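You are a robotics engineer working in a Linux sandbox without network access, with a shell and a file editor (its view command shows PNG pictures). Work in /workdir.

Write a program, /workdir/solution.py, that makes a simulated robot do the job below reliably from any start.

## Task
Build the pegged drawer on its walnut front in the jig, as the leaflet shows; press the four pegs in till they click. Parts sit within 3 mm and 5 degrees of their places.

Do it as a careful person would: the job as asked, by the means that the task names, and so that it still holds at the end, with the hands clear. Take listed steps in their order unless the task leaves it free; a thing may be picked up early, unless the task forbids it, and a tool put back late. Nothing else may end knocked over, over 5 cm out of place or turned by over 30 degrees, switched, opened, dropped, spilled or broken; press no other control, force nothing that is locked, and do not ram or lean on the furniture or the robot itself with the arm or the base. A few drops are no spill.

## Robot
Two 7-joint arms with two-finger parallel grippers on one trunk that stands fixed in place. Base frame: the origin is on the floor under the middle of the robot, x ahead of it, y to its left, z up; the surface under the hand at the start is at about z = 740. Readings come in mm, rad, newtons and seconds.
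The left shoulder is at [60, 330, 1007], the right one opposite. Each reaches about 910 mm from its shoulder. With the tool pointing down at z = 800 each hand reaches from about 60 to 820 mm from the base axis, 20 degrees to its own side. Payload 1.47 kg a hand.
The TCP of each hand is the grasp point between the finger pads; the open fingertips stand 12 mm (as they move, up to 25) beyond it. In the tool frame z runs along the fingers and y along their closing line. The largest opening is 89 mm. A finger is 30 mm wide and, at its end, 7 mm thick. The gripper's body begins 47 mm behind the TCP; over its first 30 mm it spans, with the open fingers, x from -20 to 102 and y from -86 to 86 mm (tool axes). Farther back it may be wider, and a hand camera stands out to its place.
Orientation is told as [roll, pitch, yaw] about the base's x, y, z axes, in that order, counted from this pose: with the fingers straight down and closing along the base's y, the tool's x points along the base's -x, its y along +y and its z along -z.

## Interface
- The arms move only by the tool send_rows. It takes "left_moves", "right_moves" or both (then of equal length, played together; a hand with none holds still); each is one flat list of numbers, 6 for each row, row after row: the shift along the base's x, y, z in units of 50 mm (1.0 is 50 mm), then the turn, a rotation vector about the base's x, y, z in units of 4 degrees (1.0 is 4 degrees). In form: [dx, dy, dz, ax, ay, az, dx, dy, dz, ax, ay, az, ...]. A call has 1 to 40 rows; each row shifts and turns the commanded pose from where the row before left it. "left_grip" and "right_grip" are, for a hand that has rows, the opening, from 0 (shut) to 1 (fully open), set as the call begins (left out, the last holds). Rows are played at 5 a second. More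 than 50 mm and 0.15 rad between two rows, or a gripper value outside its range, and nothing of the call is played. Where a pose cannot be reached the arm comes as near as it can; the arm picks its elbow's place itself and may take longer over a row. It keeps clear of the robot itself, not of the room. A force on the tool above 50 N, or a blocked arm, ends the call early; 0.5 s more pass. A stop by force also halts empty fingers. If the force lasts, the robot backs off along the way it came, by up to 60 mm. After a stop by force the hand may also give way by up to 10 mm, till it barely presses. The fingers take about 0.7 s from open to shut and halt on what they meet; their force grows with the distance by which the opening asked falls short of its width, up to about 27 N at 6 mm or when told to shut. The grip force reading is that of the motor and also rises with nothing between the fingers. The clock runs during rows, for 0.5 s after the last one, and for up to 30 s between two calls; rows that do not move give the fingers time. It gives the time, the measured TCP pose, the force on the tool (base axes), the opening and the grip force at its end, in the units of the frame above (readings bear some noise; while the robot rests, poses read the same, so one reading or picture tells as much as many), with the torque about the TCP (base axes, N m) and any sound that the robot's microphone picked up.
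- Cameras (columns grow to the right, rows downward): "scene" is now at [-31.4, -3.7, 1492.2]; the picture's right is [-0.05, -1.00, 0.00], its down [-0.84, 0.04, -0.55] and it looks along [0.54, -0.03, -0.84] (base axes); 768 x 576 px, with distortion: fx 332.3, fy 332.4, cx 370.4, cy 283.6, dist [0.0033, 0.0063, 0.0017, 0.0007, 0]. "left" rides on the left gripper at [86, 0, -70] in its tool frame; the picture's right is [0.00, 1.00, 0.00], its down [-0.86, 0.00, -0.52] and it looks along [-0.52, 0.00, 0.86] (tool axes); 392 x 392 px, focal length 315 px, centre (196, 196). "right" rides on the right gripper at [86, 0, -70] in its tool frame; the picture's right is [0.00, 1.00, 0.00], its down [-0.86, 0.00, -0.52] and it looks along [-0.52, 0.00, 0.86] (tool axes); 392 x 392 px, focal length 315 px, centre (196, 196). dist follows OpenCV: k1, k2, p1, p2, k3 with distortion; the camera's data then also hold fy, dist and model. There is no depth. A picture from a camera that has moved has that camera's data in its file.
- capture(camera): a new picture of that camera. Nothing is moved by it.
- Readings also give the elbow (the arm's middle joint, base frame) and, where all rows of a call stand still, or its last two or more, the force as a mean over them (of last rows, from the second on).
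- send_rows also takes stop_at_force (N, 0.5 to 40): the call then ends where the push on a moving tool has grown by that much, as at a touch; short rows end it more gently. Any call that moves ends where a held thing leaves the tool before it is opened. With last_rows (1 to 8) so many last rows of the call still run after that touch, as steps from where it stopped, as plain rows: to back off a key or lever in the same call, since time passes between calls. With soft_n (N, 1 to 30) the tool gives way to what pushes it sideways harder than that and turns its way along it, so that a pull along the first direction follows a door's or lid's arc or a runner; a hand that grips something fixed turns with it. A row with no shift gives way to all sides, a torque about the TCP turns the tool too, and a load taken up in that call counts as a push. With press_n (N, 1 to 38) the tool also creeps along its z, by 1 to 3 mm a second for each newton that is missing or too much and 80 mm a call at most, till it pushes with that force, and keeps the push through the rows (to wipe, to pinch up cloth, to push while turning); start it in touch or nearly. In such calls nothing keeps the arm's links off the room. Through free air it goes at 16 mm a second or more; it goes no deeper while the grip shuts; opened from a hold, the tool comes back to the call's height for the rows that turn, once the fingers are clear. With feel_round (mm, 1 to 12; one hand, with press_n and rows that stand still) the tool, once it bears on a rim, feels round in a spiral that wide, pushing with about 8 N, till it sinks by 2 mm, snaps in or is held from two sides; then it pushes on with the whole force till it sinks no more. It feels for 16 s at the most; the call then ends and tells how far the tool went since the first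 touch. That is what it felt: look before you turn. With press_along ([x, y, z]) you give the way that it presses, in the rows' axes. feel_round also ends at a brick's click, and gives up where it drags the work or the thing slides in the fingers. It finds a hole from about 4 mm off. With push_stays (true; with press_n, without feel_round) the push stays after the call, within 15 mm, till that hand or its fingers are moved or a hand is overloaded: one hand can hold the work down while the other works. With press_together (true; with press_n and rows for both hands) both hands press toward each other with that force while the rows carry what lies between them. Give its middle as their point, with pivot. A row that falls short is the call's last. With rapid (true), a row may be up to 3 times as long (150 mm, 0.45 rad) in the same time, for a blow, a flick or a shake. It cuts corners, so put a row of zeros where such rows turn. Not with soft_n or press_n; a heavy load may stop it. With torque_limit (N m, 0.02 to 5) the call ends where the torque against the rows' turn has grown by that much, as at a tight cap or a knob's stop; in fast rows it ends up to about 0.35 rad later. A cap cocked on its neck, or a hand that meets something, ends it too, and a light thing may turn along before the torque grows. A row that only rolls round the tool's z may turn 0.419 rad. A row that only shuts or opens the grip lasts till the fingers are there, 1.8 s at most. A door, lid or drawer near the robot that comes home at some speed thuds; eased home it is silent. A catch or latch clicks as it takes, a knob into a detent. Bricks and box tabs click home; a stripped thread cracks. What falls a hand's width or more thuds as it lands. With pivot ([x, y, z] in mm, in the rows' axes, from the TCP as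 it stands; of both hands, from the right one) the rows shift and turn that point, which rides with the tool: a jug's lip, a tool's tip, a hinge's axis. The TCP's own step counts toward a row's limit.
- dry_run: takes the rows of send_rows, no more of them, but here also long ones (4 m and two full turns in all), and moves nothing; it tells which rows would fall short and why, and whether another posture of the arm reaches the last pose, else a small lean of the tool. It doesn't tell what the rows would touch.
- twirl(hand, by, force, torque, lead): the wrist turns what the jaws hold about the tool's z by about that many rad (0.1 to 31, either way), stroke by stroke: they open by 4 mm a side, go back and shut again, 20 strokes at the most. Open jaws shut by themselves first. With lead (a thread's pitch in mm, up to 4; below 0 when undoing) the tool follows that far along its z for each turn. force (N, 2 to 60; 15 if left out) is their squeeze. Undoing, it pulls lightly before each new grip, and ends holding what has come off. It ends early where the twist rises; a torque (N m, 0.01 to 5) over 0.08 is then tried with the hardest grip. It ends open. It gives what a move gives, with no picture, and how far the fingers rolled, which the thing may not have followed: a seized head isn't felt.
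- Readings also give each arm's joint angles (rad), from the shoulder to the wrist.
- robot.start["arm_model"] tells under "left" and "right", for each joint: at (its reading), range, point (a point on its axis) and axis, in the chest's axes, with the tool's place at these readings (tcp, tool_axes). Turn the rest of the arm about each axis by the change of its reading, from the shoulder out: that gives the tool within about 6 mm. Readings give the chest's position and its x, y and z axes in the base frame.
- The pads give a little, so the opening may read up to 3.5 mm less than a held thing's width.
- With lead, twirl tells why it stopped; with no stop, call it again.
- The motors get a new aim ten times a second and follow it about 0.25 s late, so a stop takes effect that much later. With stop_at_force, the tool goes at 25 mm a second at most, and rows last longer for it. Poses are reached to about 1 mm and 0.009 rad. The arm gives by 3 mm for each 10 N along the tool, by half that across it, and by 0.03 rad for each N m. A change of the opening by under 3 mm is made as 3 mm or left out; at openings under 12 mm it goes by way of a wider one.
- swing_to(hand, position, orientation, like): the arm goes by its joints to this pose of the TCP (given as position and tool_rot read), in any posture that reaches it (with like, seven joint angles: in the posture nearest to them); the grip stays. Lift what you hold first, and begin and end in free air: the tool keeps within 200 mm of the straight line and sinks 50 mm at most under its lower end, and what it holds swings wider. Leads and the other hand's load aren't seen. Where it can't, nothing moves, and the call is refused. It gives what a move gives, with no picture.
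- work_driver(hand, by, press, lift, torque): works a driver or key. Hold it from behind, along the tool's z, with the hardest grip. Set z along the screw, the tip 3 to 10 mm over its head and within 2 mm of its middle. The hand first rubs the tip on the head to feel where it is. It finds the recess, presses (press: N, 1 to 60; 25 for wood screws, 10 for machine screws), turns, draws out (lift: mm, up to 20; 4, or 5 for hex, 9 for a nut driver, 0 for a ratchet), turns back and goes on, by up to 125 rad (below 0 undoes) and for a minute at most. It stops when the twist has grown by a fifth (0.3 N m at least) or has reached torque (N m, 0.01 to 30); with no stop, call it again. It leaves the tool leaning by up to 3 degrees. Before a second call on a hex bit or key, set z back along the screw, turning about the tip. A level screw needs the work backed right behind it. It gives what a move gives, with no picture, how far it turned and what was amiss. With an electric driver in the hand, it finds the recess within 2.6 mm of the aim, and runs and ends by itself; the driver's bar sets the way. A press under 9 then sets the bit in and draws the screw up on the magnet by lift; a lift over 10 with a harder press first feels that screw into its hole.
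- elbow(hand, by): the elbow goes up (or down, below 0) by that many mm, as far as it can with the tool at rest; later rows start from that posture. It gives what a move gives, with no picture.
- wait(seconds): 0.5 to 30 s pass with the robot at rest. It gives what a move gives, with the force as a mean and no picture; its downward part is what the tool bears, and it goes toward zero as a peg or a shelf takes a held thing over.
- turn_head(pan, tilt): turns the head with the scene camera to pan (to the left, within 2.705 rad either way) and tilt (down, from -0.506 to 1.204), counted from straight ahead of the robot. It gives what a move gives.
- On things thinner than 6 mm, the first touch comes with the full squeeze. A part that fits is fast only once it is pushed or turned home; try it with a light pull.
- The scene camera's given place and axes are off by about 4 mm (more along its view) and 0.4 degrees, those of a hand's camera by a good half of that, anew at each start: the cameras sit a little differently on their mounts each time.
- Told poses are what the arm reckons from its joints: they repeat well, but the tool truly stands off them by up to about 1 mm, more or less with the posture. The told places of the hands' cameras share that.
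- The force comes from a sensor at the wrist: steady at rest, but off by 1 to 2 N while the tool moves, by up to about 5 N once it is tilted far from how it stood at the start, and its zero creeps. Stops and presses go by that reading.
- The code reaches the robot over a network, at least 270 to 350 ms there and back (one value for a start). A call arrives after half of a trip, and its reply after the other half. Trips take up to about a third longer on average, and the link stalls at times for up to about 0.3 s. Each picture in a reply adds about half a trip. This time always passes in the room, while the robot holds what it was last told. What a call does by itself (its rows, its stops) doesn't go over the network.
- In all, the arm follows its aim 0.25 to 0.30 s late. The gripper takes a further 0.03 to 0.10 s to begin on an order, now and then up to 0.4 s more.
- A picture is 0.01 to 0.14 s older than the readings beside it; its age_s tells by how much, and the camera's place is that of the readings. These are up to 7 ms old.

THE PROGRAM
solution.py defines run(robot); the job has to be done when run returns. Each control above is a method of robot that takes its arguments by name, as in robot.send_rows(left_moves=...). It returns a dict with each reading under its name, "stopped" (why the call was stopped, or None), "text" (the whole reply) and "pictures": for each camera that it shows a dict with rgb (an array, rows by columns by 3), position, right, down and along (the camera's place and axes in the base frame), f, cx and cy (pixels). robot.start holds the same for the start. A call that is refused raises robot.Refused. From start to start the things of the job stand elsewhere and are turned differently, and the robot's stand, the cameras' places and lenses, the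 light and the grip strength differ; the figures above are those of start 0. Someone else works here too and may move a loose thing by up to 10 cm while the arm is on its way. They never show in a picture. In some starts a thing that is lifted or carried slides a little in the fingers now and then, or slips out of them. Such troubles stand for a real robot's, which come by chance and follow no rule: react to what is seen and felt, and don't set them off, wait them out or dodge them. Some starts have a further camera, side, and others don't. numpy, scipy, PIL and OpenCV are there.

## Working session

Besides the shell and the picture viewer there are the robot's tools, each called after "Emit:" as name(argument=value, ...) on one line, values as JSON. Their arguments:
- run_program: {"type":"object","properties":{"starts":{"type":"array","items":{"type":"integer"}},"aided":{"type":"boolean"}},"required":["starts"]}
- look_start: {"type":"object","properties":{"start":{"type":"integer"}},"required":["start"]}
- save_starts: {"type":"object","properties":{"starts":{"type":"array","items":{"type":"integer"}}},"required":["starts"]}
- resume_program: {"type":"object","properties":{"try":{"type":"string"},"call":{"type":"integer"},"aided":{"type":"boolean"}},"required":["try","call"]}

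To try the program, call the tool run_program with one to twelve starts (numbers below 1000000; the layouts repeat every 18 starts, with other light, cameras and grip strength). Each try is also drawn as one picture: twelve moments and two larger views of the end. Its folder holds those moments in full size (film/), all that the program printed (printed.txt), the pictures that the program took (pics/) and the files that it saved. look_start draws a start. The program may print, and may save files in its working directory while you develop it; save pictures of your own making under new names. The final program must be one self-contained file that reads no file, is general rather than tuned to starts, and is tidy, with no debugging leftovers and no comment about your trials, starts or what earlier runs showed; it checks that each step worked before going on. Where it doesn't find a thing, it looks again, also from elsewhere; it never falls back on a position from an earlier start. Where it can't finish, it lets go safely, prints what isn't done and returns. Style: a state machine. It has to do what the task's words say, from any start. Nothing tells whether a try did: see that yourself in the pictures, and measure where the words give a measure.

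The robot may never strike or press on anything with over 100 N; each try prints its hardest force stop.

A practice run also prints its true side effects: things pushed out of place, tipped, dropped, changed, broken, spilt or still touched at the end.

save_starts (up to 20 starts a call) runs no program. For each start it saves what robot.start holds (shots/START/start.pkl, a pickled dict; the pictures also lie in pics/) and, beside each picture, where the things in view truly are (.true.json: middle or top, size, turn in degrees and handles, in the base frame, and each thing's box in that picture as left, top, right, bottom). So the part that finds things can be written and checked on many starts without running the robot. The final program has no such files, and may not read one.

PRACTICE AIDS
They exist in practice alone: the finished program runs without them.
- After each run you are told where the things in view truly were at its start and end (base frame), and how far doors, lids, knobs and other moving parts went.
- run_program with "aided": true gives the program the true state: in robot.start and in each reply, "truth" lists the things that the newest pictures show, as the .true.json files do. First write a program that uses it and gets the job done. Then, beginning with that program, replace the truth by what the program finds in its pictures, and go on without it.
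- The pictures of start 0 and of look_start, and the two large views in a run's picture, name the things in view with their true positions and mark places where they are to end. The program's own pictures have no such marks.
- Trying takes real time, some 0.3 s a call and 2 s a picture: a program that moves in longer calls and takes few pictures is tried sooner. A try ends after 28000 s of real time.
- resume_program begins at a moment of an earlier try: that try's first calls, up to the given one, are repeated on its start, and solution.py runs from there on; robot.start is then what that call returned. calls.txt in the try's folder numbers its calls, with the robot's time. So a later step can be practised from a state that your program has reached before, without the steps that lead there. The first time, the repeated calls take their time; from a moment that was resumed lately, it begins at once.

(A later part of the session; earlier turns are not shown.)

```bash
cd /workdir && sed -n 1280,1680p solution.py
```

```text
        self.park()
        return True

    def sight(self, pose, marks, screens):
        """The share of the marks that the camera sees from a tool pose, with the fingers open."""
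        camera = pose @ self.camera
        local = camera.local(marks)
        framed = abs(local[:, :2]).max(1) < 0.56 * local[:, 2]
        return np.sum(in_sight(marks[framed], camera.p, screens + self.hull(pose, OPEN)[:-2])) / len(marks)

    def viewpoint(self, target, distance, cost, avoid=(), marks=None):
        """The tool pose of least cost(pose, direction to the camera) from which the camera sees the marks about a target.

        It keeps clear of the bodies in avoid too.
        """
        obstacles = self.obstacles() + list(avoid)
        marks = np.array([target] if marks is None else marks)
        screens = [body for body in obstacles if body.distance(target) > -1 and body.name != 'path']
        tilts = [np.zeros(3)] + [size * level(way) for size in (15, 30, 45, 60, 72) for way in range(0, 360, 30)]
        options = []
        for tilt, yaw, farther in itertools.product(tilts, range(0, 360, 20), (1, 1.2, 1.5, 1.9)):
            pose = tool_at((0, 0, 0), yaw, tilt)
            pose = pose + (target - (pose @ self.camera)(np.array((0, -0.1, 1)) * distance * farther))
            if self.chain.spare(pose) > 12:
                options.append((cost(pose, unit(pose(self.camera.p) - target)) + norm(tilt) / 45 + 4 * (farther - 1), pose))
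        best, least = None, np.inf
        for price, pose in sorted(options, key=lambda option: option[0])[:1500]:
            if price < least:
                price += self.chain.strain(pose)
            if price < least:
                share = self.sight(pose, marks, screens)
                price += 4 * (1 - share)
                if share >= 0.4 and price < least and self.room(pose, OPEN, obstacles) > 20:
                    best, least = pose, price
        if best is None:
            raise Trouble(f'the {self.name} hand cannot get a view')
        return best

    def look(self):
        picture = self.cell.robot.capture(camera=self.name)['pictures'][self.name]
        last, self.view = self.view, View(picture, self.mount, self.hull()[:-1] + self.other().bodies())
        if last and last.told.near(self.view.told, 70, 8):
            self.view.place(self.view.told, last.slack)
        return self.view


# ---------------------------------------------------------------- what is on the table

# How far a body may be off along and about its axes, by how it is supported.
FIXED = np.array([0.01, 0.01, 0.01, 0.001, 0.001, 0.001])
LYING = np.array([3, 3, 0.7, 0.2, 0.2, 2])
STANDING = np.array([1, 1, 0.5, 1, 0.6, 0.7])
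HELD = np.array([3, 1, 3, 0.4, 2.5, 0.4])


def from_direction(wanted):
    """A viewpoint cost that prefers the camera in that direction from its target."""
    return lambda pose, direction: angle_between(direction, wanted) / 15


class Cell:
    """The robot and what is known of the things before it. A body whose pose is None has not been found."""

    def __init__(self, robot):
        self.robot, self.reading = robot, robot.start
        self.arms = [Arm(self, 'left'), Arm(self, 'right')]
        self.has_head = 'head pan, tilt' in robot.start     # else the scene camera hangs somewhere in the room
        self.head_mount = self.extent = None
        self.table = Body('table', Block((-500, 1500, -1200, 1200, -1000, TABLE)), Pose())
        self.columns = [Body('arm base', Block((-85, 85, -85, 85, -270, 0)), Pose(arm.chain.shoulder)) for arm in self.arms]
        self.front = Body('front', FRONT)
        self.sides = {way: Body(f'{name} side', SIDES[way]) for way, name in ((1, 'left'), (-1, 'right'))}
        self.back, self.bottom = Body('back', BACK), Body('bottom', BOTTOM)
        self.pegs = [Body('peg', PEG) for _ in range(4)]
        self.side_stand, self.bottom_stand = Body('side stand', SIDE_STAND), Body('bottom stand', BOTTOM_STAND)
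        self.rack, self.leaflet = Body('rack', RACK), Body('leaflet', LEAFLET)
        self.haze = []      # room that the arms keep out of while a part in it is not yet measured

    def parts(self):
        return [*self.sides.values(), self.back, self.bottom, *self.pegs]

    def jig(self):
        return [Body('jig', shape, self.front.pose @ Pose(-30 * Z)) for shape in (JIG, *JIG_BARS)]

    def bodies(self):
        bodies = [self.table, *self.columns, self.front, self.side_stand, self.bottom_stand, self.rack, self.leaflet, *self.parts()]
        if self.front.pose:
            bodies += self.jig()
        if self.extent is not None:
            bodies.append(Body('rail', RAIL, Pose((self.extent[1, 0], self.extent[:, 1].mean(), TABLE))))
        if self.leaflet.pose:
            bodies.append(Body('prop', LEAFLET_PROP, self.leaflet.pose @ LEAFLET_LEAN.inverse()))
        return [body for body in bodies if body.pose]

    def things(self, but=()):
        """The bodies that stand on the table."""
        return [body for body in self.bodies() if body is not self.table and body not in but]

    def nearest_arms(self, point):
        return sorted(self.arms, key=lambda arm: norm(point - arm.chain.shoulder))

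    def park(self):
        for arm in self.arms:
            arm.park()

    def head_view(self, pan=0.0, tilt=0.98):
        """A picture of the head camera, with both arms out of its way."""
        self.park()
        if norm(np.subtract(self.reading['head pan, tilt'], (pan, tilt))) > 0.02:
            self.reading = self.robot.turn_head(pan=pan, tilt=tilt)
        picture = self.robot.capture(camera='scene')['pictures']['scene']
        return View(picture, self.head_mount, [body for arm in self.arms for body in arm.bodies()])

    def hand_view(self, target, distance, direction, arm=None, marks=None):
        """A picture of the target from about that direction, by the given or else the nearer hand."""
        for arm in [arm] if arm else self.nearest_arms(target):
            if norm((arm.other().pose().p - target)[:2]) < 350:
                arm.other().park()
            try:
                pose = arm.viewpoint(target, distance, from_direction(direction), marks=marks)
            except Trouble:
                continue
            arm.travel(pose, OPEN)
            return arm.look()
        raise Trouble('neither hand can get a view')

    def overviews(self):
        """Sets of pictures that show the whole table: by the head camera, then by the hands from above all that stands there."""
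        for pan, tilt in ((0, 0.98), (0.4, 1.05), (-0.4, 1.05), (0, 0.75)) if self.has_head else ():
            yield [self.head_view(pan, tilt)]
        for ahead, elevation, asides in ((440, 65, (150, 450)), (600, 50, (60, 330))):
            self.park()
            self.haze, views = [Body('haze', Block((200, 1500, -1200, 1200, 0, TABLE + 270)), Pose())], []
            try:
                for arm in self.arms:
                    views += [self.hand_view(np.array([ahead, arm.way * aside, TABLE]), 620, raised_direction(180, elevation), arm)
                              for aside in asides]
                    arm.park()
            finally:
                self.haze = []
            yield views

    def look_round(self, target, distance):
        """Pictures of the target by both hands, each from its own side."""
        views = []
        for arm in self.arms:
            try:
                arm.travel(arm.viewpoint(target, distance, from_direction(raised_direction(130 * arm.way, 45))), OPEN)
                views.append(arm.look())
            except Trouble:
                arm.park()
        return views

    def on_table(self, points, margin=0):
        return ((points[:, :2] > self.extent[0] + margin) & (points[:, :2] < self.extent[1] - margin)).all()

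    def refit(self, views, body, slack, yaw_slack=4.0, play=LYING, riders=(), others=()):
        """Fit a body that has at most shifted and turned on its support; tells how well the pictures agree."""
        others = [*self.things(), *others]
        step = max(norm(view.pose.p - body.middle()) for view in views) / 250
        yaw_step = np.degrees(step / body.size() * 2.5)
        centre = body.middle()
        search(views, [body, *riders], others, Pose(centre), {0: (slack, step), 1: (slack, step), 5: (yaw_slack, yaw_step)})
        foot = np.append(body.middle()[:2], body.corners()[:, 2].min())
        adjust(views, {body: (placed(foot, heading(body.pose.R[:, 0])), play)}, others, (3, 2, 1.5, 1.5))
        share, count = agreement(views, body, others)
        return share if count >= 15 else 0.0

    def credible(self, views, part, least):
        """Whether the pictures show the part's colour, and that share of its edges, where it is thought to be."""
        others = self.things([part])
        (share, count), (own, other) = agreement(views, part, others), colouring(views, part, others)
        coloured = own > (0.1 if share > 0.7 else 0.25) and other < 0.3 if part.shape is PEG else own > 0.3 and other < 0.12
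        return count >= 15 and share > least and coloured

    def refit_lying(self, views, part, slack):
        play = LYING * (1, 1, 1, 1, 1, 250 / part.size())
        self.refit(views, part, slack, 140 * slack / part.size(), play)
        search(views, [part], self.things(), part.pose, {part.long_axis(): (part.size() / 3.5, 1)}, np.full(6, 0.0005))
        return self.refit(views, part, 1, 140 / part.size(), play)

    def view_stand(self, stand):
        """A close picture of a fixture, which is fitted again with the parts that stand in it."""
        height, distance, elevation = {self.side_stand: (112, 270, 55), self.bottom_stand: (115, 320, 45), self.rack: (30, 200, 60)}[stand]
        view = self.hand_view(stand.pose(height * Z), distance, raised_direction(180, elevation))
        before = stand.pose
        riders = [(part, before.inverse() @ part.pose) for part in self.parts()
                  if part.pose and part.upright() and stand.distance(part.pose((0, 0, part.shape.low[2] + 5))) < 0]
        if stand.rest:
            stand.pose = stand.rest
        else:
            share = self.refit([view], stand, 18, play=LYING * (1, 1, 0.1, 0.1, 0.1, 1), riders=[part for part, _ in riders])
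            stand.pose, stand.rest = stand.pose if share > 0.45 else before, stand.pose if share > 0.7 else None
        for part, place in riders:
            part.pose = stand.pose @ place
        return view

    def view_rack(self, pegs, slots):
        """Put the pegs, as far as they go, in those of the rack's slots in which a peg is seen."""
        for peg in pegs:
            peg.pose = None
        view = self.view_stand(self.rack)
        poses = [self.rack.pose @ slot for slot in slots]
        for peg, pose in zip(pegs, [pose for pose in poses if colouring([view], Body('peg', PEG, pose), self.things())[0] > 0.4]):
            peg.pose = pose

    def views_of_table(self, near):
        """Any head camera's picture, then close ones of the whole table, first where the head does not see it."""
        unseen = grid(self.extent[0] + 20, self.extent[1] - 20, 25)
        unseen = unseen[np.all([body.distance(unseen) > 3 for body in self.things()], axis=0)]
        worth = 1 / (150 + norm(unseen - near)) ** 2
        if self.has_head:
            view = self.head_view()
            yield view
            worth[view.shows(unseen + 5 * Z, self.things())] /= 10
        worth += norm(unseen - near) < 35
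        neighbours = norm(unseen[:, None] - unseen) < 150
        for _ in range(16):
            if not worth.any():
                return
            patch = neighbours[(neighbours @ worth).argmax()] & (worth > 0)
            middle = np.average(unseen[patch], 0, worth[patch])
            try:
                view = self.hand_view(middle, 380, Z, marks=unseen[patch] + 5 * Z)
            except Trouble:
                worth[patch] = 0
                continue
            worth[view.shows(unseen + 5 * Z, self.things()) | (norm(unseen - middle) < 40)] = 0
            yield view

    def strays(self, view, part):
        """What the view shows of the part's colour on the table that no known thing accounts for."""
        mat = Block((*(self.extent + [[12], [-12]]).T.ravel(), TABLE - 1, TABLE), colour='mat')
        return Strays(view, part.shape.colour, [Body('mat', mat, Pose()), *self.things([part])])

    def fit_loose(self, views, part, lead):
        """Fit a part that is roughly known, whichever way round it lies; tells whether one way round has that lead over the others."""
        others, size, fits = self.things([part]), part.size(), []
        least = 0.55 if part.shape is PEG else 0.62 if len(views) > 1 else 0.8
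        for pose, free in itertools.product(flips(part), (False, True)[:len(views)]):
            part.pose = pose
            if free:
                frame, slew = Pose(part.middle(), pose.R), np.where(np.arange(3) == part.long_axis(), 6, 400 / size)
                search(views, [part], others, frame, {axis: (4, 1) for axis in range(3)})
                adjust(views, {part: (frame, np.append((3, 3, 3), slew))}, others, (5, 4, 3, 2, 1.5, 1.5))
            else:
                part.pose = rested(part)
                self.refit_lying(views, part, size / 40 + 4)
            if clearance(part.skin(), others) > (-30 if free else -3.5) and self.credible(views, part, least):
                fits.append((support(views, part, others) * (0.9 if free else 1), part.pose))
        if not fits:
            return False
        best, part.pose = max(fits, key=lambda fit: fit[0])
        return all(best >= lead * merit or pose.near(part.pose, np.inf, 120) for merit, pose in fits)

    def examine(self, part, strays, point, looks):
        """Look at what may be the part from that many sides, and from more till it is clear how it lies; returns its pose, or None."""
        seen, size, found = [strays], part.size(), None
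        for azimuth, elevation, lead in ((180, 90, 1.15), (120, 50, 1.15), (240, 50, 1.1), (0, 60, 1)):
            self.haze = [Body('haze', Block((-size / 2, size / 2) * 2 + (-size, size * 0.75)), Pose(point))]
            part.pose = None
            try:
                view = self.hand_view(point, 170 + 0.6 * size, raised_direction(azimuth, elevation))
            except Trouble:
                continue
            finally:
                self.haze = []
            seen.append(self.strays(view, part))
            if len(seen) == 2 and view.shows(point[None] + 5 * Z, self.things()) and not len(seen[1].toward(point, size + 40)):
                break
            part.pose = cover(seen, part.shape, point, self.bodies())
            point = part.middle()
            if self.fit_loose([strays.view for strays in seen[1:]], part, lead):
                found = part.pose
                if len(seen) > looks:
                    break
        return found

    def locate(self, part, looks=1):
        """Find a part that lies loose, on the table or on other things."""
        near, part.pose, ruled_out = (part.pose or self.front.pose).p, None, []
        for view in self.views_of_table(near):
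            strays = self.strays(view, part)
            for point in strays.blobs(part.shape)[:3]:
                if all(norm(point - other) > part.size() / 3 for other in ruled_out):
                    part.pose = self.examine(part, strays, point, looks)
                    if part.pose:
                        return
                    ruled_out.append(point)
        raise Trouble(f'cannot find the {part.name}')

    def spot_leaflet(self, views, known):
        """Like spot, for the leaflet. The floor can have its colour, so a likely place must also show its edges."""
        spots = grid(self.extent[0] + (0, 100), self.extent[1] - 100, 12)
        for _ in range(8):
            pose, _ = best_spot(views, LOOKS['leaflet'], span(30, 6), spots, known)
            if not pose:
                break
            leaflet = Body('leaflet', LEAFLET, pose @ LEAFLET_LEAN)
            if self.refit(views, leaflet, 70, 10, others=known) > 0.42:
                return leaflet.pose @ LEAFLET_LEAN.inverse(), 1.0
            spots = spots[norm(spots - pose.p) > 80]
        return None, 0.0

    def survey(self):
        """Find the jig, the stands with their parts, the rack and the leaflet."""
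        found, self.leaflet.pose = {}, None
        for views in self.overviews():
            self.extent = table_extent(views) if self.extent is None else self.extent
            for name in LOOKS:
                if name not in found:
                    known = [Body(other, shape, pose @ place) for other, pose in found.items() for shape, place, _ in LOOKS[other]]
                    pose, score = (self.spot_leaflet(views, known) if name == 'leaflet' else
                                   best_spot(views, LOOKS[name], span(15, 5), grid(*self.extent, 5), known))
                    if score > 0.6:
                        found[name] = pose
            if len(found) == len(LOOKS):
                break
        else:
            raise Trouble(f'cannot find the {" or the ".join(name for name in LOOKS if name not in found)}')
        self.front.pose, self.leaflet.pose = found['jig'] @ Pose(30 * Z), found['leaflet'] @ LEAFLET_LEAN
        self.side_stand.pose, self.bottom_stand.pose, self.rack.pose = found['side stand'], found['bottom stand'], found['rack']
        self.bottom.pose = self.bottom_stand.pose @ BOTTOM_SLOT
        for way, side in self.sides.items():
            side.pose = self.side_stand.pose @ SIDE_SLOTS[way]

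    def calibrate(self, attempt):
        """Measure the front with each hand from several sides; that also shows how the hands' cameras sit."""
        poses, pictures, mounts = [], [], []
        for arm in self.arms:
            arm.mount, views, azimuth = Pose(), [], heading(self.front.pose.p - arm.chain.shoulder) + wrap(100 * attempt) / 6
            for yaw, slant in zip(azimuth + arm.way * np.array([50, 140, 220, 300]), (30, 5, 40, 5)):
                def cost(pose, direction):
                    return abs(wrap(tilt_and_yaw(pose)[1] - yaw)) / 20 + abs(angle_between(direction, Z) - slant) / 10
                arm.travel(arm.viewpoint(self.front.pose.p, 250, cost), OPEN)
                views.append(arm.look())
            mounts.append(calibrate(views, self.front, self.things([self.front])))
            share = min(agreement([view], self.front, self.things(), ends)[0] for view in views for ends in (False, True))
            if share < 0.5 or abs(self.front.pose.p[2] - TABLE - 30) > 3.5:
                raise Trouble(f'the {arm.name} camera does not show the front clearly')
            poses.append(self.front.pose)
            pictures.append(views)
            arm.park()
        if not poses[0].near(poses[1], 4, 1.2):
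            raise Trouble('the hands see the front in different places')
        middle = poses[0].blend(poses[1], 0.5)
        self.front.pose = placed(middle.p, heading(middle.R[:, 0]))
        for arm, views, mount in zip(self.arms, pictures, mounts):
            arm.mount = mount @ adjust(views, {self.front: (self.front.pose, FIXED)}, self.things(), mount_play=MOUNT_PLAY)

    def align_head(self):
        """Find from the measured jig how the head camera sits, and correct what was found with it."""
        self.head_mount = None
        view = self.head_view()
        told, seen = view.pose, [Body('front', FRONT, self.front.pose), *self.jig()]
        search([view], seen, [], self.front.pose, {0: (26, 1.3), 1: (26, 1.3)})
        error = self.front.pose.p - seen[0].pose.p
        view.place(told + error)
        adjust([view], {body: (body.pose, FIXED) for body in [self.front, *self.jig()]}, (), (2, 1.5, 1.5), MOUNT_PLAY)
        self.head_mount = told.inverse() @ view.pose
        self.extent = table_extent([view])
        for body in (self.side_stand, self.bottom_stand, self.rack, self.leaflet, *self.parts()):
            body.pose = body.pose and body.pose + error
        self.refit([view], self.leaflet, 20, 3)

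    def measure(self, arm, partners, watcher, focus, slid):
        """Fit the held part and the parts that it is to join, in the pictures of its hand and of the watching one.

        Where the part may have slid in the fingers, or is not seen where it was, it is searched for first.
        A slide along its length shows only at its ends.
        """
        part, tool, others, size = arm.load, arm.pose(), self.things(), arm.load.size()
        views = [arm.look()] + ([watcher.look()] if watcher else [])
        for body in partners:
            body.pose = body.rest or body.pose
        freedom = {body: (body.pose, FIXED if body is self.front else STANDING * 0.6) for body in partners}
        grip, closing = tool @ Pose(15 * Z), tool.R[:, 1]
        upright = Pose(grip.p, np.array([unit(np.cross(closing, Z)), closing, unit(Z - closing[2] * closing)]).T)
        far = {0: (size / 2.5, 2), 2: (size / 4, 2), 4: (1200 / size + 9, 180 / size)}
        near = {0: (max(5, size / 20), 1), 2: (size / 11, 1), 4: (600 / size + 3, 100 / size)}
        fine = {0: (2, 0.5), 2: (4, 0.5)}

        def fit(slide, searches):
            part.pose = tool @ arm.grasp + slide
            for ranges in searches:
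                search(views, [part], others, upright, ranges, np.array([0.006, 0, 0.002, 0, 0.003, 0]) * (ranges is near))
                adjust(views, {part: (grip, HELD), **freedom}, others, (3, 2, 1.5, 1.5), focus=focus)
            return support(views, part, others) - norm(slide) / 8, part.pose

        for searches in ([{}], [near, fine], [far, near, fine])[slid:]:
            part.pose, slides = tool @ arm.grasp, []
            if near in searches:
                adjust(views, freedom, others, (4, 3, 2))
                slides = [-drop * Z for drop in (4, 8, 12, -4)] if part.shape is PEG else [
                    slide for way, reach in zip(upright.R.T, (size / 3.5, 2.5, size / 3.5))
                    for slide in likely_slides(views, part, others, way, reach)]
            _, part.pose = max((fit(slide, searches) for slide in [0 * Z, *slides]), key=lambda result: result[0])
            if slides:
                adjust(views, {part: (grip, HELD), **freedom}, others, (1.5, 1.5), focus=focus)
            ends_seen = near in searches or part.shape is PEG or agreement(views, part, others, ends=True)[0] > 0.45
            if ends_seen and self.credible(views, part, 0.45 if part.shape is PEG else 0.57):
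```

```bash
cd /workdir && sed -n 1680,2060p solution.py
```

```text
            if ends_seen and self.credible(views, part, 0.45 if part.shape is PEG else 0.57):
                return arm.hold(part)
        part.pose = tool @ arm.grasp
        raise Trouble(f'cannot see how the {part.name} sits in the fingers')


# ---------------------------------------------------------------- fitting the parts

class Grip:
    """A hold on a part. In the given frame the pads hold a point, the tool leans about its closing line,
    and the fingers' lowest corners reach that far below the point."""

    def __init__(self, cost, point, reach, yaw, lean, thickness, gap=10, frame=Pose()):
        pose = tool_at((0, 0, 0), yaw, lean * level(yaw + 90))
        across, _, along = -pose.R[2]
        inset = min(FINGER, reach / max(abs(across), 1e-6)) / 2
        pad = (np.sign(across) * (FINGER / 2 - inset), 0, fingertip(thickness) - (reach - inset * abs(across)) / along)
        self.pose = frame @ (pose + (point - pose(pad)))
        self.cost, self.thickness, self.opening = cost, thickness, thickness + 2 * gap


def slant(tool):
    """A cost for not pointing straight down."""
    tilt = angle_between(tool.R[:, 2], -Z)
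    return tilt / 45 + (tilt / 45) ** 2 if tilt < 58 else np.inf


DITHER = [(0, 0), (0, 0), (0, 0), (1, 1), (-1, -1), (-1, 1), (1, -1), (2, 0), (-2, 0), (0, 2), (0, -2), (0, 0)]


class Fitting:
    """The work of putting one part in its place."""

    lift = approach = None      # how far the part is lifted; from how far the fingers come
    hover = 30                  # how far over its place the part is first held
    spins = (0 * Z,)            # the turns that leave the part as it is
    lies = ()                   # the turns after which it can rest on the table
    holds = (0,)                # where along its length, from its middle, it may be held when it lies; the best first
    tips = ()                   # the turns from which it topples back, when it is let go on an edge
    gap = 9                     # how far the open fingers stand off it
    margin = 2                  # how far they keep off other things; this grows when they are blocked
    wobble = STANDING           # how far the part may be off where it stands
    heights = (0,)              # about how far over its place it may stick, and still be pressed home
    leans = 0                   # how far it may then lean
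    loose = np.inf              # from this height on it is only caught on a rim, and can be lifted off

    def __init__(self, cell, part):
        self.cell, self.part = cell, part
        self.arm = self.grip = self.origin = self.watcher = self.post = None
        self.done = self.clicked = False
        self.setbacks = 0
        self.tried = []         # an arm, a tool pose with which it has been at the part, and a cost for doing so again

    def reluctance(self, arm, tool):
        return sum(cost for other, pose, cost in self.tried if other is arm and tool.near(pose, 25, 35))

    def go_to(self, tool, approach, opening):
        """Bring the hand to the pose from which it approaches the part. If it cannot get there, that way is not tried again."""
        self.tried.append([self.arm, tool, np.inf])
        self.arm.travel(approach, opening)
        self.tried[-1][-1] = 4

    def burden(self, arm, poses, opening, limit, margin=0):
        """A cost for holding the tool at the poses, or infinity if it is impossible or above the limit."""
        if min(map(arm.chain.spare, poses)) < 12:
            return np.inf
        obstacles = self.cell.things([self.part]) + arm.other().parked + [Body('table', self.cell.table.shape, Pose((1 - margin) * Z))]
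        room, strain = np.inf, 0.0
        for pose in poses:
            room = min(room, arm.room(pose, opening, obstacles) - margin)
            strain = max(strain, arm.chain.strain(pose) if room > -0.5 else np.inf)
            if strain >= limit:
                return np.inf
        return strain + 2 / (room + 1)

    def plan(self, places=None):
        """Choose the hand and the grip that can take the part and bring it to the places; tells whether there is one."""
        part, screens = self.part, self.cell.things([self.part])
        spins, places = [Pose(R=turn(spin)) for spin in self.spins], places or self.places()
        best, least, skin = None, np.inf, part.skin()
        options = [(grip.cost + slant(part.pose @ grip.pose) + min(slant(places[0] @ spin @ grip.pose) for spin in spins), grip)
                   for grip in self.grips()]
        options = [(cost + norm(part.pose.p - arm.chain.shoulder) / 150 + self.reluctance(arm, part.pose @ grip.pose), arm, grip)
                   for cost, grip in options if cost < np.inf for arm in self.cell.arms]
        for cost, arm, grip in sorted(options, key=lambda option: option[0]):
            if cost >= least:
                break
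            tool = part.pose @ grip.pose
            poses = [tool @ Pose(-share * self.approach * Z) for share in (0, 0.4, 1)] + [tool + self.lift * Z]
            cost += self.burden(arm, poses, grip.opening, least - cost, self.margin)
            if cost < least:
                cost += 5 * max(0, 0.5 - arm.sight(poses[2], skin[norm(skin - tool.p) < 70], screens))
            for spin in spins if cost < least else ():
                tools = [place @ spin @ grip.pose for place in places]
                tools.append(min(tools, key=lambda pose: pose.p[2]) @ Pose(-self.approach * Z))
                total = cost + norm(tool.way_to(tools[0])[1]) / 360
                total += self.burden(arm, tools, grip.opening, least - total) if slant(tools[0]) < np.inf else np.inf
                if total < least:
                    best, least = (arm, grip, spin), total
        if best:
            self.arm, self.grip, spin = best
            part.pose, self.grip.pose = part.pose @ spin.inverse(), spin @ self.grip.pose
        return bool(best)

    def grips(self):
        """Grips across the part, from any face that is not turned down."""
        shape, pose, grips = self.part.shape, self.part.pose, []
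        for along, up, way in itertools.product(range(3), range(3), (1, -1)):
            axes = np.eye(3)[along], np.cross(way * np.eye(3)[up], np.eye(3)[along]), way * np.eye(3)[up]
            length, width, height = abs(np.array(axes)) @ (shape.high - shape.low)
            if along != up and width < 75 and way * pose.R[2, up] > -0.3:
                frame, reach = Pose((shape.low + shape.high) / 2, np.array(axes).T), min(height / 2, 15)
                holds = self.holds if length > 100 else (0,)
                grips += [Grip(abs(hold - holds[0]) / 15 + 1 - way * pose.R[2, up], (hold, 0, height / 2 - reach), reach - 1.2,
                               yaw, lean, width, self.gap, frame)
                          for hold in holds for yaw in (0, 180) for lean in span(60, 7.5)]
        return [grip for grip in grips if slant(pose @ grip.pose) < np.inf
                and shape.distance(grip.pose(gripper_points(grip.opening))).min() > 4]

    def resting_places(self):
        """Free poses on the table from which the part can be taken for fitting."""
        cell, part = self.cell, self.part
        others, spots = cell.things([part]), grid(cell.extent[0] + 40, cell.extent[1] - 40, 25)
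        free = np.min([body.distance(spots + 5 * Z) for body in others], axis=0)
        costs = norm(spots - part.pose.p) / 400 + norm(spots - cell.front.pose.p) / 200 + 8 * np.exp(-free / (30 + part.size() / 2))
        for _ in range(7):
            spot = spots[costs.argmin()]
            costs[norm(spots - spot) < 140] = np.inf
            for lie, yaw in itertools.product([part.pose.R, *map(turn, self.lies)], (0, 90, -90, 180, 45, -45, 135, -135)):
                laid = Body(part.name, part.shape, placed(spot, yaw) @ Pose(R=lie))
                laid.pose = rested(laid) + (spot - laid.middle()) * (1, 1, 0)
                if cell.on_table(laid.skin(), 12) and clearance(laid.skin(), others) > 15:
                    now, part.pose = part.pose, laid.pose
                    handy, part.pose = self.plan(), now
                    if handy:
                        yield laid

    def plan_shift(self):
        """Plan to lay the part down where it can be taken for fitting, or else to let it topple there; returns that pose, or None."""
        places = self.resting_places() if self.plan([self.part.pose]) else []
        for tips, places in zip(([0 * Z], self.tips), itertools.tee(places)):
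            for laid in places:
                for target in (tipped(laid, tip) for tip in tips):
                    if self.plan([target, target + self.lift * Z]):
                        return target
        return None

    def escapes(self):
        """The headings along which the part can slide to where it lies more freely, each with a cost and a length."""
        cell, others, skin = self.cell, self.cell.things([self.part]), self.part.pose(self.part.shape.skin(5))
        lengths = np.arange(0, 300, 6)
        for way in range(0, 360, 10):
            trail = skin + lengths[:, None, None] * level(way)
            low, high = (np.min([body.distance(trail + height * Z).min(1) for body in others], axis=0) for height in (0, 120))
            unblocked = low > min(low[0], 3) - 1.5 - np.minimum(lengths / 20, 2.5)
            free = np.cumprod(unblocked & [cell.on_table(points, 25) for points in trail])
            costs = np.where(free * (lengths > 25), 60 / (low.clip(0) + 5) + 150 / (high.clip(0) + 15) + lengths / 40, np.inf)
            if costs.min() < np.inf:
                yield way, costs.min(), min(lengths[costs.argmin()], 50 + self.part.size() / 4)

    def nudge(self):
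        """Push the part along the table with shut fingers, away from what keeps them from gripping it."""
        cell, part, options = self.cell, self.part, []
        skin = part.pose(part.shape.skin(3))
        floor = skin[:, 2].min()
        tilts = [0 * Z] + [size * level(way) for size in (18, 35) for way in range(0, 360, 90)]
        for way, cost, length in self.escapes():
            frame = placed(np.append(part.middle()[:2], floor + 1.5), way)
            ahead, across, _ = frame.local(skin[skin[:, 2] < floor + 15]).T
            for twist, tilt, aside in itertools.product((0, 90, 180, 270), tilts, (0, 4, -4, 10, -10)):
                tool = tool_at((0, 0, 0), twist, tilt)
                points = tool(gripper_points(0))
                tip = points[points[:, 2] < points[:, 2].min() + 6]
                met = abs(across - aside) < np.ptp(tip[:, 1]) / 2
                if met.any():
                    reach = points[points[:, 2] < tip[:, 2].min() + 14, 0].max()
                    tool = frame @ (tool + (ahead[met].min() - 4 - reach, aside - tip[:, 1].mean(), -tip[:, 2].min()))
                    poses = [tool + 30 * Z] + [tool + share * (length + 4) * level(way) for share in np.linspace(0, 1, 7)]
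                    price = cost + abs(aside) / 8 + 20 / np.ptp(tip[:, 1]) + norm(tilt) / 20
                    options += [(price + norm(tool.p - arm.chain.shoulder) / 150 + self.reluctance(arm, tool), arm, poses)
                                for arm in cell.arms]
        self.arm, (above, start, *_, end) = self.easiest(options, f'neither hand can get at the {part.name} as it lies')
        self.go_to(start, above, 0)
        if not self.arm.feel(start, 4, 4) or self.arm.pose().near(start, 2.5, 2):
            self.arm.feel(end, 8, 4)
        self.arm.line(self.arm.aim + 30 * Z + 3 * unit(start.p - end.p), 8)

    def easiest(self, options, excuse):
        """Of options (cost, arm, poses) for shut fingers, the arm and the poses of the best that is possible."""
        best, least = None, np.inf
        for cost, arm, poses in sorted(options, key=lambda option: option[0]):
            if cost < least:
                cost += self.burden(arm, poses, 0, least - cost)
            if cost < least:
                best, least = (arm, poses), cost
        if best is None:
            raise Trouble(excuse)
        return best

    def watch(self):
        """Put the other hand where its camera sees the joint while the part is brought to it."""
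        other, (points, cost, distance) = self.arm.other(), self.sight()
        if self.watcher is other and other.pose().near(self.post, 3, 2):
            return
        poses = self.places() + ([] if self.arm.load else [self.part.pose + self.lift * Z])
        ahead = [body for pose in poses for body in self.arm.bodies(pose @ self.grip.pose, self.grip.opening)]
        ahead += [Body('path', self.part.shape, pose) for pose in poses]
        marks = np.vstack([point + 12 * np.vstack([np.eye(3), -np.eye(3)[:2]]) + 3 * Z for point in points])
        self.watcher = None
        try:
            self.post = other.viewpoint(np.mean(points, axis=0), distance, cost, ahead, marks)
            other.travel(self.post, OPEN)
            self.watcher = other
        except Trouble:
            other.park()

    def confirm(self, view):
        """Fit the part again where it waits to be taken; tells whether it is there, as far as the view can show that."""
        cell, part, before = self.cell, self.part, self.part.pose
        if len(outline(view, part, cell.things())[0]) < 25:
            return True
        if part.upright() and part.shape is not BACK:
            cell.refit([view], part, 3, 1, self.wobble)
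        else:
            cell.refit_lying([view], part, 4)
        return part.pose.near(before, 8, 12) and cell.credible([view], part, 0.45 if part.shape is PEG else 0.62)

    def locate(self):
        """Look for the part all over the table, the more closely the more setbacks it has had."""
        self.cell.locate(self.part, 1 + self.setbacks // 3)

    def find_in_stand(self, stand, slot):
        """Look for the part in its stand, and else all over the table."""
        last, self.part.pose = self.part.pose, stand.pose @ slot
        if not (last and last.near(self.part.pose, 90, 180) and self.confirm(self.cell.view_stand(stand))):
            self.part.pose = last
            self.locate()

    def seen_in_place(self, views, heights):
        """Whether the views show the part in its place, or stuck at about one of the heights over it."""
        cell, part, last, fits = self.cell, self.part, self.part.pose, []
        for height in heights if views else ():
            part.pose = self.place() + height * Z
            if len(heights) > 1:
                search(views, [part], cell.things(), self.rim(), {2: (2 + heights[1] / 2, 0.7), 3: (self.leans, 3), 4: (self.leans, 3)})
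            freedom = {body: (body.pose, FIXED if body is cell.front else STANDING) for body in [part, *self.partners()]}
            adjust(views, freedom, cell.things())
            above = np.clip(part.pose.p[2] - self.place().p[2], 0, 1.15 * heights[-1])
            if part.pose.near(self.place() + above * Z, 2.5, 3 + self.leans * (above > 14)) and cell.credible(views, part, 0.5):
                fits.append((support(views, part, cell.things()), part.pose))
        part.pose = max(fits, key=lambda fit: fit[0])[1] if fits else last
        return bool(fits)

    def look_at_place(self):
        """Pictures of the part's place, from beyond where the part may stick out of it."""
        part, last = self.part, self.part.pose
        part.pose = self.place() + self.heights[-1] * Z
        try:
            return self.cell.look_round(self.place()((part.shape.high[2] - 2) * Z), 150 + 0.6 * part.size())
        finally:
            part.pose = last

    def found_in_place(self):
        """Look whether a part that has left the fingers near its place has gone in there."""
        last = self.part.pose
        near = self.origin and last and norm((last.p - self.place().p)[:2]) < 40
        return bool(near) and self.seen_in_place(self.look_at_place(), self.heights)

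    def caught(self):
        return self.part.pose.p[2] > self.place().p[2] + self.loose

    def take(self):
        """Grip the part as planned, after a last look at it from just above, and lift it."""
        arm, part, grip = self.arm, self.part, self.grip
        approach = grip.pose @ Pose(-self.approach * Z)
        self.go_to(part.pose @ grip.pose, part.pose @ approach, grip.opening)
        if not self.confirm(arm.look()):
            raise Trouble(f'the {part.name} is not where it was')
        self.origin, goal = part.pose, part.pose @ grip.pose
        arm.line(part.pose @ approach)
        blocked = arm.feel(goal, 6, 4) and not arm.pose().near(goal, 2.5, 2)
        if blocked or not -3.5 < arm.shut() - grip.thickness < max(1.7, grip.thickness / 10):
            self.margin = min(self.margin + 2 * blocked, 4)
            self.let_go()
            raise Trouble(f'the fingers missed the {part.name}')
        tool = arm.pose()
        part.pose = tool @ Pose((goal.local(tool.p) * (-1, 0, -1))) @ grip.pose.inverse()
        arm.hold(part)
        arm.line(tool + self.lift * Z, 8)

    def measure(self, key, slid=False):
        """See how the part sits in the fingers, most exactly near its key point."""
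        self.cell.measure(self.arm, self.partners(), self.watcher, self.part.pose(key), slid)

    def bring(self, pose, key):
        """Carry the part over the pose given by the function, see how it hangs, and come down to just above."""
        arm = self.arm
        arm.travel(arm.carrying(pose() + (self.hover + 15 * bool(self.setbacks)) * Z))
        self.watch()
        self.measure(key, slid=True)
        if norm((self.part.pose(key) - pose()(key))[:2]) > 4:
            arm.line(arm.carrying(pose() + 0.6 * self.hover * Z), 8)
        arm.settle(arm.carrying(pose() + 4 * Z))
        self.measure(key)

    def enter(self, pose, key, depth, dither=(0.3, 0.3)):
        """Lower the key point by depth below the pose where it meets the rim; if it catches, lift, aim anew and retry."""
        arm = self.arm
        for offset in DITHER:
            shift = self.cell.front.pose.R @ np.append(np.multiply(offset, dither), 0)
            arm.settle(arm.carrying(pose() + shift + 2.5 * Z))
            arm.send(arm.steps(arm.carrying(pose() + shift - depth * Z)))
            self.measure(key)
            miss = self.part.pose(key) - pose()(key)
            if miss[2] < -0.55 * depth:
                return
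            arm.send(arm.steps(arm.aim + (depth + 2.5) * Z))
            self.measure(key)
        raise Trouble(f'the {self.part.name} does not go in')

    def let_go(self):
        arm = self.arm
        arm.open(self.grip.opening)
        arm.line(arm.pose() @ Pose(-self.approach * Z), 10)

    def put_down(self, pose):
        """Set the held part down softly at that pose and let go; draw well back from one that is to topple."""
        arm = self.arm
        arm.travel(arm.carrying(pose + self.lift * Z))
        arm.feel(arm.carrying(pose - 2 * Z), 4)
        self.let_go()
        if not pose.near(rested(self.part), np.inf, 10 + 200 / self.part.size()):
            arm.glide(arm.aim @ Pose(-self.part.size() / 2 * Z))

    def push(self, forces):
        """Press the part's top down with shut fingers; tells whether it snapped home or got there."""
        top, home = (pose(self.part.shape.high * Z) for pose in (self.part.pose, self.place()))
        options = []
        for arm, lean, twist in itertools.product(self.cell.arms, (0, 10, -10, 20, -20), span(180, 30)):
            tool = Grip(0, top, 0, tilt_and_yaw(arm.pose())[1] + twist, lean, 0).pose
            options.append((abs(lean) / 3 + abs(twist) / 90 + 2.5 * (arm is not self.arm), arm, [tool + 15 * Z, tool + (home - top)]))
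        self.arm, (above, _) = self.easiest(options, f'neither hand can get at the {self.part.name} to press it')
        arm, contact = self.arm, above.local(top + 15 * Z)
        arm.travel(above, 0)
        snapped, left = False, -np.inf
        if arm.feel(above + (home[2] - top[2] - 21) * Z, 4, 3):
            snapped = arm.press(contact, forces, home - 3 * Z)
            left = arm.pose()(contact)[2] - home[2]
        arm.send(arm.straight(arm.aim + 30 * Z, 10))
        arm.aim = arm.pose()
        self.clicked = snapped and -6 < left < 2.5
        return self.clicked or -4 < left < self.proud

    def press(self):
        """Most parts need no pressing."""

    def sits(self):
        """Whether the hands' cameras show the part in its place, as they stand or else from better places."""
        views = [arm.look() for arm in self.cell.arms if not arm.pose().near(arm.home, 5, 5)]
        return self.seen_in_place(views, (0,)) or self.seen_in_place(self.look_at_place(), (0,))


class SideFitting(Fitting):
    lift, approach, hover = 75, 55, 50
    lies, tips, holds = (90 * X, -90 * X), (45 * Z, -45 * Z), (45, 60, 30, 15, 0)

    def __init__(self, cell, way):
        super().__init__(cell, cell.sides[way])
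        self.way = way

    def place(self):
        return self.cell.front.pose @ Pose((5, self.way * PITCH, -HOUSING_DEPTH))

    def places(self):
        return [self.place(), self.place() + (HOUSING_DEPTH + self.hover) * Z]

    def partners(self):
        return [self.cell.front]

    def find(self):
        self.find_in_stand(self.cell.side_stand, SIDE_SLOTS[self.way])
```

```bash
cd /workdir && sed -n 2060,2433p solution.py
```

```text
        self.find_in_stand(self.cell.side_stand, SIDE_SLOTS[self.way])

    def grips(self):
        deep = [Grip(-2, (0, 0, SHOULDER - 25), 15, yaw, lean, 15) for yaw in (0, 180) for lean in span(40, 10)]
        return deep + super().grips()

    def sight(self):
        return [self.place()(HOUSING_DEPTH * Z)], from_direction(raised_direction(125 * self.arm.other().way, 36)), 190

    def seat(self):
        arm, foot = self.arm, np.zeros(3)
        self.bring(lambda: self.place() + HOUSING_DEPTH * Z, foot)
        arm.settle(arm.carrying(self.place() + (HOUSING_DEPTH + 3) * Z))
        arm.feel(arm.carrying(self.place() - 2 * Z), 5)
        if self.part.pose.p[2] > self.place().p[2] + 3:
            arm.feel_round(3, 10)
        self.measure(foot)
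        if self.part.pose.p[2] > self.place().p[2] + 2.5:
            raise Trouble(f'the {self.part.name} does not go into its housing')
        self.let_go()


class BackFitting(Fitting):
    lift, approach = 30, 45
    lies, tips = (0 * X,), (45 * Y, -45 * Y, 78 * X, -78 * X)
    holds = (0, 10, -10, 20, -20, 30, -30, 45, -45, 60, -60, 102, -102)

    def __init__(self, cell):
        super().__init__(cell, cell.back)

    def shoulder(self, way):
        """The point of a side that the middle of the back's housing comes to rest on."""
        return self.cell.sides[way].pose((-8, 0, SHOULDER))

    def place(self):
        left, right = self.shoulder(1), self.shoulder(-1)
        return placed((left + right) / 2 + 10 * Z, heading(left - right) - 90)

    def places(self):
        return [self.place(), self.place() + (5 + self.hover) * Z]

    def partners(self):
        return [self.cell.front, *self.cell.sides.values()]

    def find(self):
        if self.setbacks or not self.part.pose:
            self.locate()

    def sight(self):
        return [self.place()((-35, way * PITCH, -10)) for way in (1, -1)], from_direction(raised_direction(180, 35)), 260

    def seat(self):
        """One housing goes onto its side first; that end then steers the other. Last, the holes are lined up."""
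        arm, first = self.arm, self.arm.other().way
        short = -1.5 * self.cell.front.pose.R[:, 0]

        def key(way):
            return np.array([0, way * PITCH, -15])

        def entry(way, roll):
            pose = self.place().turned(self.cell.front.pose.R @ (-first * roll, 0, 0))
            return pose + (self.shoulder(way) + short - pose(key(way)))

        self.bring(lambda: entry(first, 2.0), key(first))
        self.enter(lambda: entry(first, 2.0), key(first), 3.5, (0, 0.3))
        for offset in DITHER:
            shift = 0.3 * offset[1] * self.cell.front.pose.R[:, 1]
            arm.send(arm.steps(arm.carrying(entry(-first, 1.7) + shift + 2.5 * Z)))
            arm.send(arm.steps(arm.carrying(entry(-first, 0) + shift - 3.8 * Z), 1.5))
            self.measure(key(-first))
            miss = self.part.pose(key(-first)) - self.shoulder(-first)
            if miss[2] < -2:
                break
        else:
            raise Trouble('the back does not go onto the second side')
        beyond = 0.3
        for _ in range(6):
            for height in (2.5, -1):
                arm.send(arm.steps(arm.carrying(self.place() @ Pose((beyond, 0, height))), 1.7))
            self.measure(np.zeros(3))
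            gap = -min(self.place().local(self.part.pose(key(way)))[0] for way in (1, -1))
            if gap < 0.6:
                break
            beyond += 0.4 * gap
        else:
            raise Trouble('the back does not come into line with the sides')
        self.let_go()


class PegFitting(Fitting):
    lift, approach, hover = 40, 30, 20
    spins = [spin * Z for spin in range(0, 360, 30)]
    lies, heights, leans, gap, margin = (90 * Y,), (0, 7, 14, 21), 9, 6.5, 0
    wobble = np.array([1, 1, 0.4, 1, 1, 0.01])
    proud, loose = 0.3, 15.5

    def __init__(self, cell, peg, way, row):
        super().__init__(cell, peg)
        self.way, self.row = way, row

    def rim(self):
        """The mouth of the back's hole."""
        return self.cell.back.pose @ Pose((self.row + 3, self.way * PITCH, 0))

    def socket(self):
        """The mouth of the side's hole under it."""
        return self.cell.sides[self.way].pose((self.row - 5, 0, SHOULDER))

    def place(self):
        return self.rim() @ Pose(-PEG_SHANK * Z)

    def places(self):
        return [self.rim() - 11 * Z, self.rim() + self.hover * Z]

    def partners(self):
        return [self.cell.front, *self.cell.sides.values(), self.cell.back]

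    def find(self):
        """Take the pegs of the rack first, but none from a slot where that has failed; they are all alike."""
        cell, last = self.cell, self.part.pose
        slots = [slot for slot in RACK_SLOTS[::-self.way]
                 if all(norm(tool(20 * Z) - cell.rack.pose(slot(33 * Z))) > 17 for _, tool, _ in self.tried)]
        cell.view_rack([self.part] + [peg for peg in cell.pegs if peg is not self.part and not peg.rest], slots)
        if not self.part.pose:
            self.part.pose = last
            self.locate()
            if cell.back.distance(self.part.pose(12 * Z)) < -2:
                raise Trouble('the peg that is seen already sticks in the back')

    def grips(self):
        """By the head. To shift a peg that lies against something, also nearer to its tip, or by its ends."""
        pose, head = self.part.pose, np.array([0, 0, 33])
        if self.part.upright():
            return [Grip(0, head, 6.7, yaw, lean, 13, self.gap) for yaw in range(0, 360, 30) for lean in span(30, 15)]
        frame, reach = pose.inverse() @ placed(pose(head), heading(pose.R[:, 2])), min(5.8, pose(head)[2] - TABLE - 1.3)
        grips = [Grip(0, 0 * X, reach, yaw, lean, 13, self.gap, frame) for yaw in (0, 180) for lean in span(60, 10)]
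        grips += [Grip(2, -12 * X, reach, yaw, 0, 13, self.gap, frame) for yaw in (0, 180)]
        return grips + [Grip(2 + abs(aside) / 12, (-14, aside, 0), reach, yaw + twist, 0, PEG_LENGTH, self.gap, frame)
                        for aside in span(12, 4) for yaw in (90, -90) for twist in span(6, 6) if abs(pose.R[2, 2]) < 0.3]

    def sight(self):
        closing = (self.rim() @ self.grip.pose).R[:, 1]

        def cost(pose, direction):
            return abs(angle_between(direction, Z) - 60) / 15 + abs(abs(wrap(2 * (heading(direction) - heading(closing)))) / 2 - 55) / 25
        return [self.rim().p], cost, 170

    def seat(self):
        """The peg goes through the back and draws it into line with the side. If the fingers have room, they push it on till it holds."""
        arm, peg, tip = self.arm, self.part, np.zeros(3)
        self.bring(self.rim, tip)
        self.enter(self.rim, tip, 4)
        socket = self.socket()
        way = np.append((socket - self.rim().p)[:2], socket[2] - peg.pose.p[2])
        meeting, room = arm.aim + way, clearance(arm.pose()(gripper_points(arm.load_width)), self.partners()) + way[2] - 1
        if room < 4.5:
            arm.feel(meeting - room * Z, 5)
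            return self.let_go()
        for offset in DITHER[2:8]:
            aside = np.append(np.multiply(offset, 0.7), 0)
            arm.send(arm.steps(meeting + aside + 3 * Z))
            arm.feel(meeting + aside - 4.5 * Z, 5)
            if peg.pose.p[2] > socket[2] - 3.5:
                arm.press(arm.grasp.p, (7, 11, 15), np.append(peg.pose.p[:2], socket[2] - 4))
            if peg.pose.p[2] < socket[2] - 2.5:
                break
        self.let_go()

    def press(self):
        if not self.push(range(8, 39, 5)):
            raise Trouble('the peg does not click home')

    def sits(self):
        """A click at the right height tells that as well as a picture."""
        if self.clicked:
            self.part.pose = self.place()
        return self.clicked or super().sits()


class BottomFitting(Fitting):
    lift, approach = 45, 50
    spins = (0 * Z, 180 * Z, 180 * X, 180 * Y)
    holds, gap, heights = (0, 20, -20, 40, -40, 60, -60, 75, -75), 10, range(0, 161, 32)
    wobble = STANDING * (1, 1, 1, 0.3, 3, 1)
    proud, loose = 2.5, 30

    def __init__(self, cell):
        super().__init__(cell, cell.bottom)

    def place(self):
        return self.cell.front.pose @ Pose((29, 0, 83))

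    def slot(self, way):
        """The middle of a groove's mouth, as deep in as the bottom reaches."""
        return self.cell.sides[way].pose((24, -2 * way, 171))

    def rim(self):
        left, right = self.slot(1), self.slot(-1)
        return placed((left + right) / 2 + 89 * Z, heading(left - right) - 90)

    def places(self):
        return [self.rim(), self.rim() + (self.hover + 5) * Z, self.place() + 35 * Z]

    def partners(self):
        return [self.cell.front, *self.cell.sides.values(), self.cell.back]

    def find(self):
        self.find_in_stand(self.cell.bottom_stand, BOTTOM_SLOT)

    def sight(self):
        way = self.arm.other().way
        return [self.slot(way)], from_direction(raised_direction(135 * way, 40)), 200

    def seat(self):
        """One corner goes into its groove first, then the other; the bottom slides the last bit by itself."""
        arm, first = self.arm, self.arm.other().way

        def key(way):
            return np.array([0, way * 105.5, -89])

        def entry():
            pose = self.rim().turned(self.cell.front.pose.R @ (-first * 2.0, 0, 0))
            return pose + (self.slot(first) - first * 1.0 * self.cell.front.pose.R[:, 1] - pose(key(first)))

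        self.bring(entry, key(first))
        self.enter(entry, key(first), 4, (0.3, 0))
        for offset in DITHER:
            shift = 0.3 * offset[0] * self.cell.front.pose.R[:, 0]
            arm.feel(arm.carrying(self.rim() + shift - 7 * Z), 4)
            self.measure(key(-first))
            miss = self.part.pose(key(-first)) - self.slot(-first)
            if miss[2] < -5:
                break
            arm.line(arm.carrying(entry() - 4 * Z), 3)
        else:
            raise Trouble('the bottom does not go into the second groove')
        arm.feel(arm.carrying(self.place() + 28 * Z), 6, 4)
        self.measure(np.zeros(3))
        if self.part.pose.p[2] > self.place().p[2] + 50:
            raise Trouble('the bottom sticks in the grooves')
        self.let_go()

    def press(self):
        if not self.push((6, 11)):
            raise Trouble('the bottom does not go all the way down')


# ---------------------------------------------------------------- the state machine

class State(enum.Enum):
    SURVEY = enum.auto()    # find the fixtures and calibrate the cameras
    CHOOSE = enum.auto()    # pick the leaflet's next step
    FIND = enum.auto()      # measure where its part is
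    SHIFT = enum.auto()     # lay a part that lies awkwardly down elsewhere, or push it there
    TAKE = enum.auto()
    SEAT = enum.auto()
    PRESS = enum.auto()
    CHECK = enum.auto()
    RECOVER = enum.auto()   # get clear after a trouble and decide where to go on
    FINISH = enum.auto()    # let go, park the arms and report
    END = enum.auto()


class Job:
    """Each state is a method that does its step and names the next state."""

    PATIENCE = 14   # setbacks with one part before giving up

    def __init__(self, robot):
        self.cell = cell = Cell(robot)
        holes = itertools.product(PEG_ROWS, (-1, 1))
        self.fittings = [SideFitting(cell, -1), SideFitting(cell, 1), BackFitting(cell),
                         *(PegFitting(cell, peg, way, row) for peg, (row, way) in zip(cell.pegs, holes)), BottomFitting(cell)]
        self.fitting = self.fittings[0]
        self.failed = None
        self.troubles = Trouble, robot.Refused, ValueError     # the last comes from a fit that has nothing to go on

    def run(self):
        state = State.SURVEY
        while state is not State.END:
            try:
                state = getattr(self, state.name.lower())()
            except self.troubles as trouble:
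                print(f'{state.name.lower()}: {trouble}')
                self.fitting.setbacks += 1
                self.failed = self.failed if state is State.RECOVER else state
                state = State.RECOVER
            if state in (State.RECOVER, State.SHIFT) and self.fitting.setbacks > self.PATIENCE:
                state = State.FINISH

    def survey(self):
        cell = self.cell
        cell.survey()
        cell.calibrate(self.fitting.setbacks)
        if cell.has_head:
            cell.align_head()
        cell.view_rack(cell.pegs, RACK_SLOTS)
        cell.view_stand(cell.bottom_stand)
        cell.locate(cell.back)
        return State.CHOOSE

    def choose(self):
        for self.fitting in self.fittings:
            if not self.fitting.done:
                return State.FIND
        return State.FINISH

    def find(self):
        fitting = self.fitting
        if fitting.found_in_place():
            return State.TAKE if self.failed is State.PRESS and fitting.caught() and fitting.plan() else State.PRESS
        fitting.find()
        return State.TAKE if fitting.plan() else State.SHIFT

    def shift(self):
        fitting = self.fitting
        target = fitting.plan_shift()
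        if target:
            fitting.take()
            fitting.put_down(target)
        else:
            fitting.nudge()
        fitting.setbacks += 1
        return State.FIND

    def take(self):
        self.fitting.watcher = None
        self.fitting.watch()
        self.fitting.take()
        return State.SEAT

    def seat(self):
        self.fitting.seat()
        return State.PRESS

    def press(self):
        self.fitting.press()
        return State.CHECK

    def check(self):
        fitting = self.fitting
        if not fitting.sits():
            raise Trouble(f'the {fitting.part.name} does not sit right')
        fitting.done, fitting.part.rest = True, fitting.part.pose
        return State.CHOOSE

    def recover(self):
        """Lift the hand clear. A held part is tried again, or now and then put back to be gripped anew."""
        fitting, arm = self.fitting, self.fitting.arm
        if self.failed is State.SURVEY:
            return State.SURVEY
        if arm and arm.pose().p[2] < 1000:
            arm.feel(arm.aim + 20 * Z, 10, 4)
        if arm and arm.load:
            if self.failed is not State.SHIFT and fitting.setbacks % 3:
                return State.SEAT
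            fitting.put_down(fitting.origin)
        return State.FIND

    def finish(self):
        for arm in self.cell.arms:
            try:
                if arm.load:
                    self.fitting.put_down(self.fitting.origin)
                arm.park()
            except self.troubles as trouble:
                print(f'finish: {trouble}')
        missing = [fitting.part.name for fitting in self.fittings if not fitting.done]
        print(f'Not done: {", ".join(missing)}.' if missing else 'The drawer is built.')
        return State.END


def run(robot):
    Job(robot).run()
```

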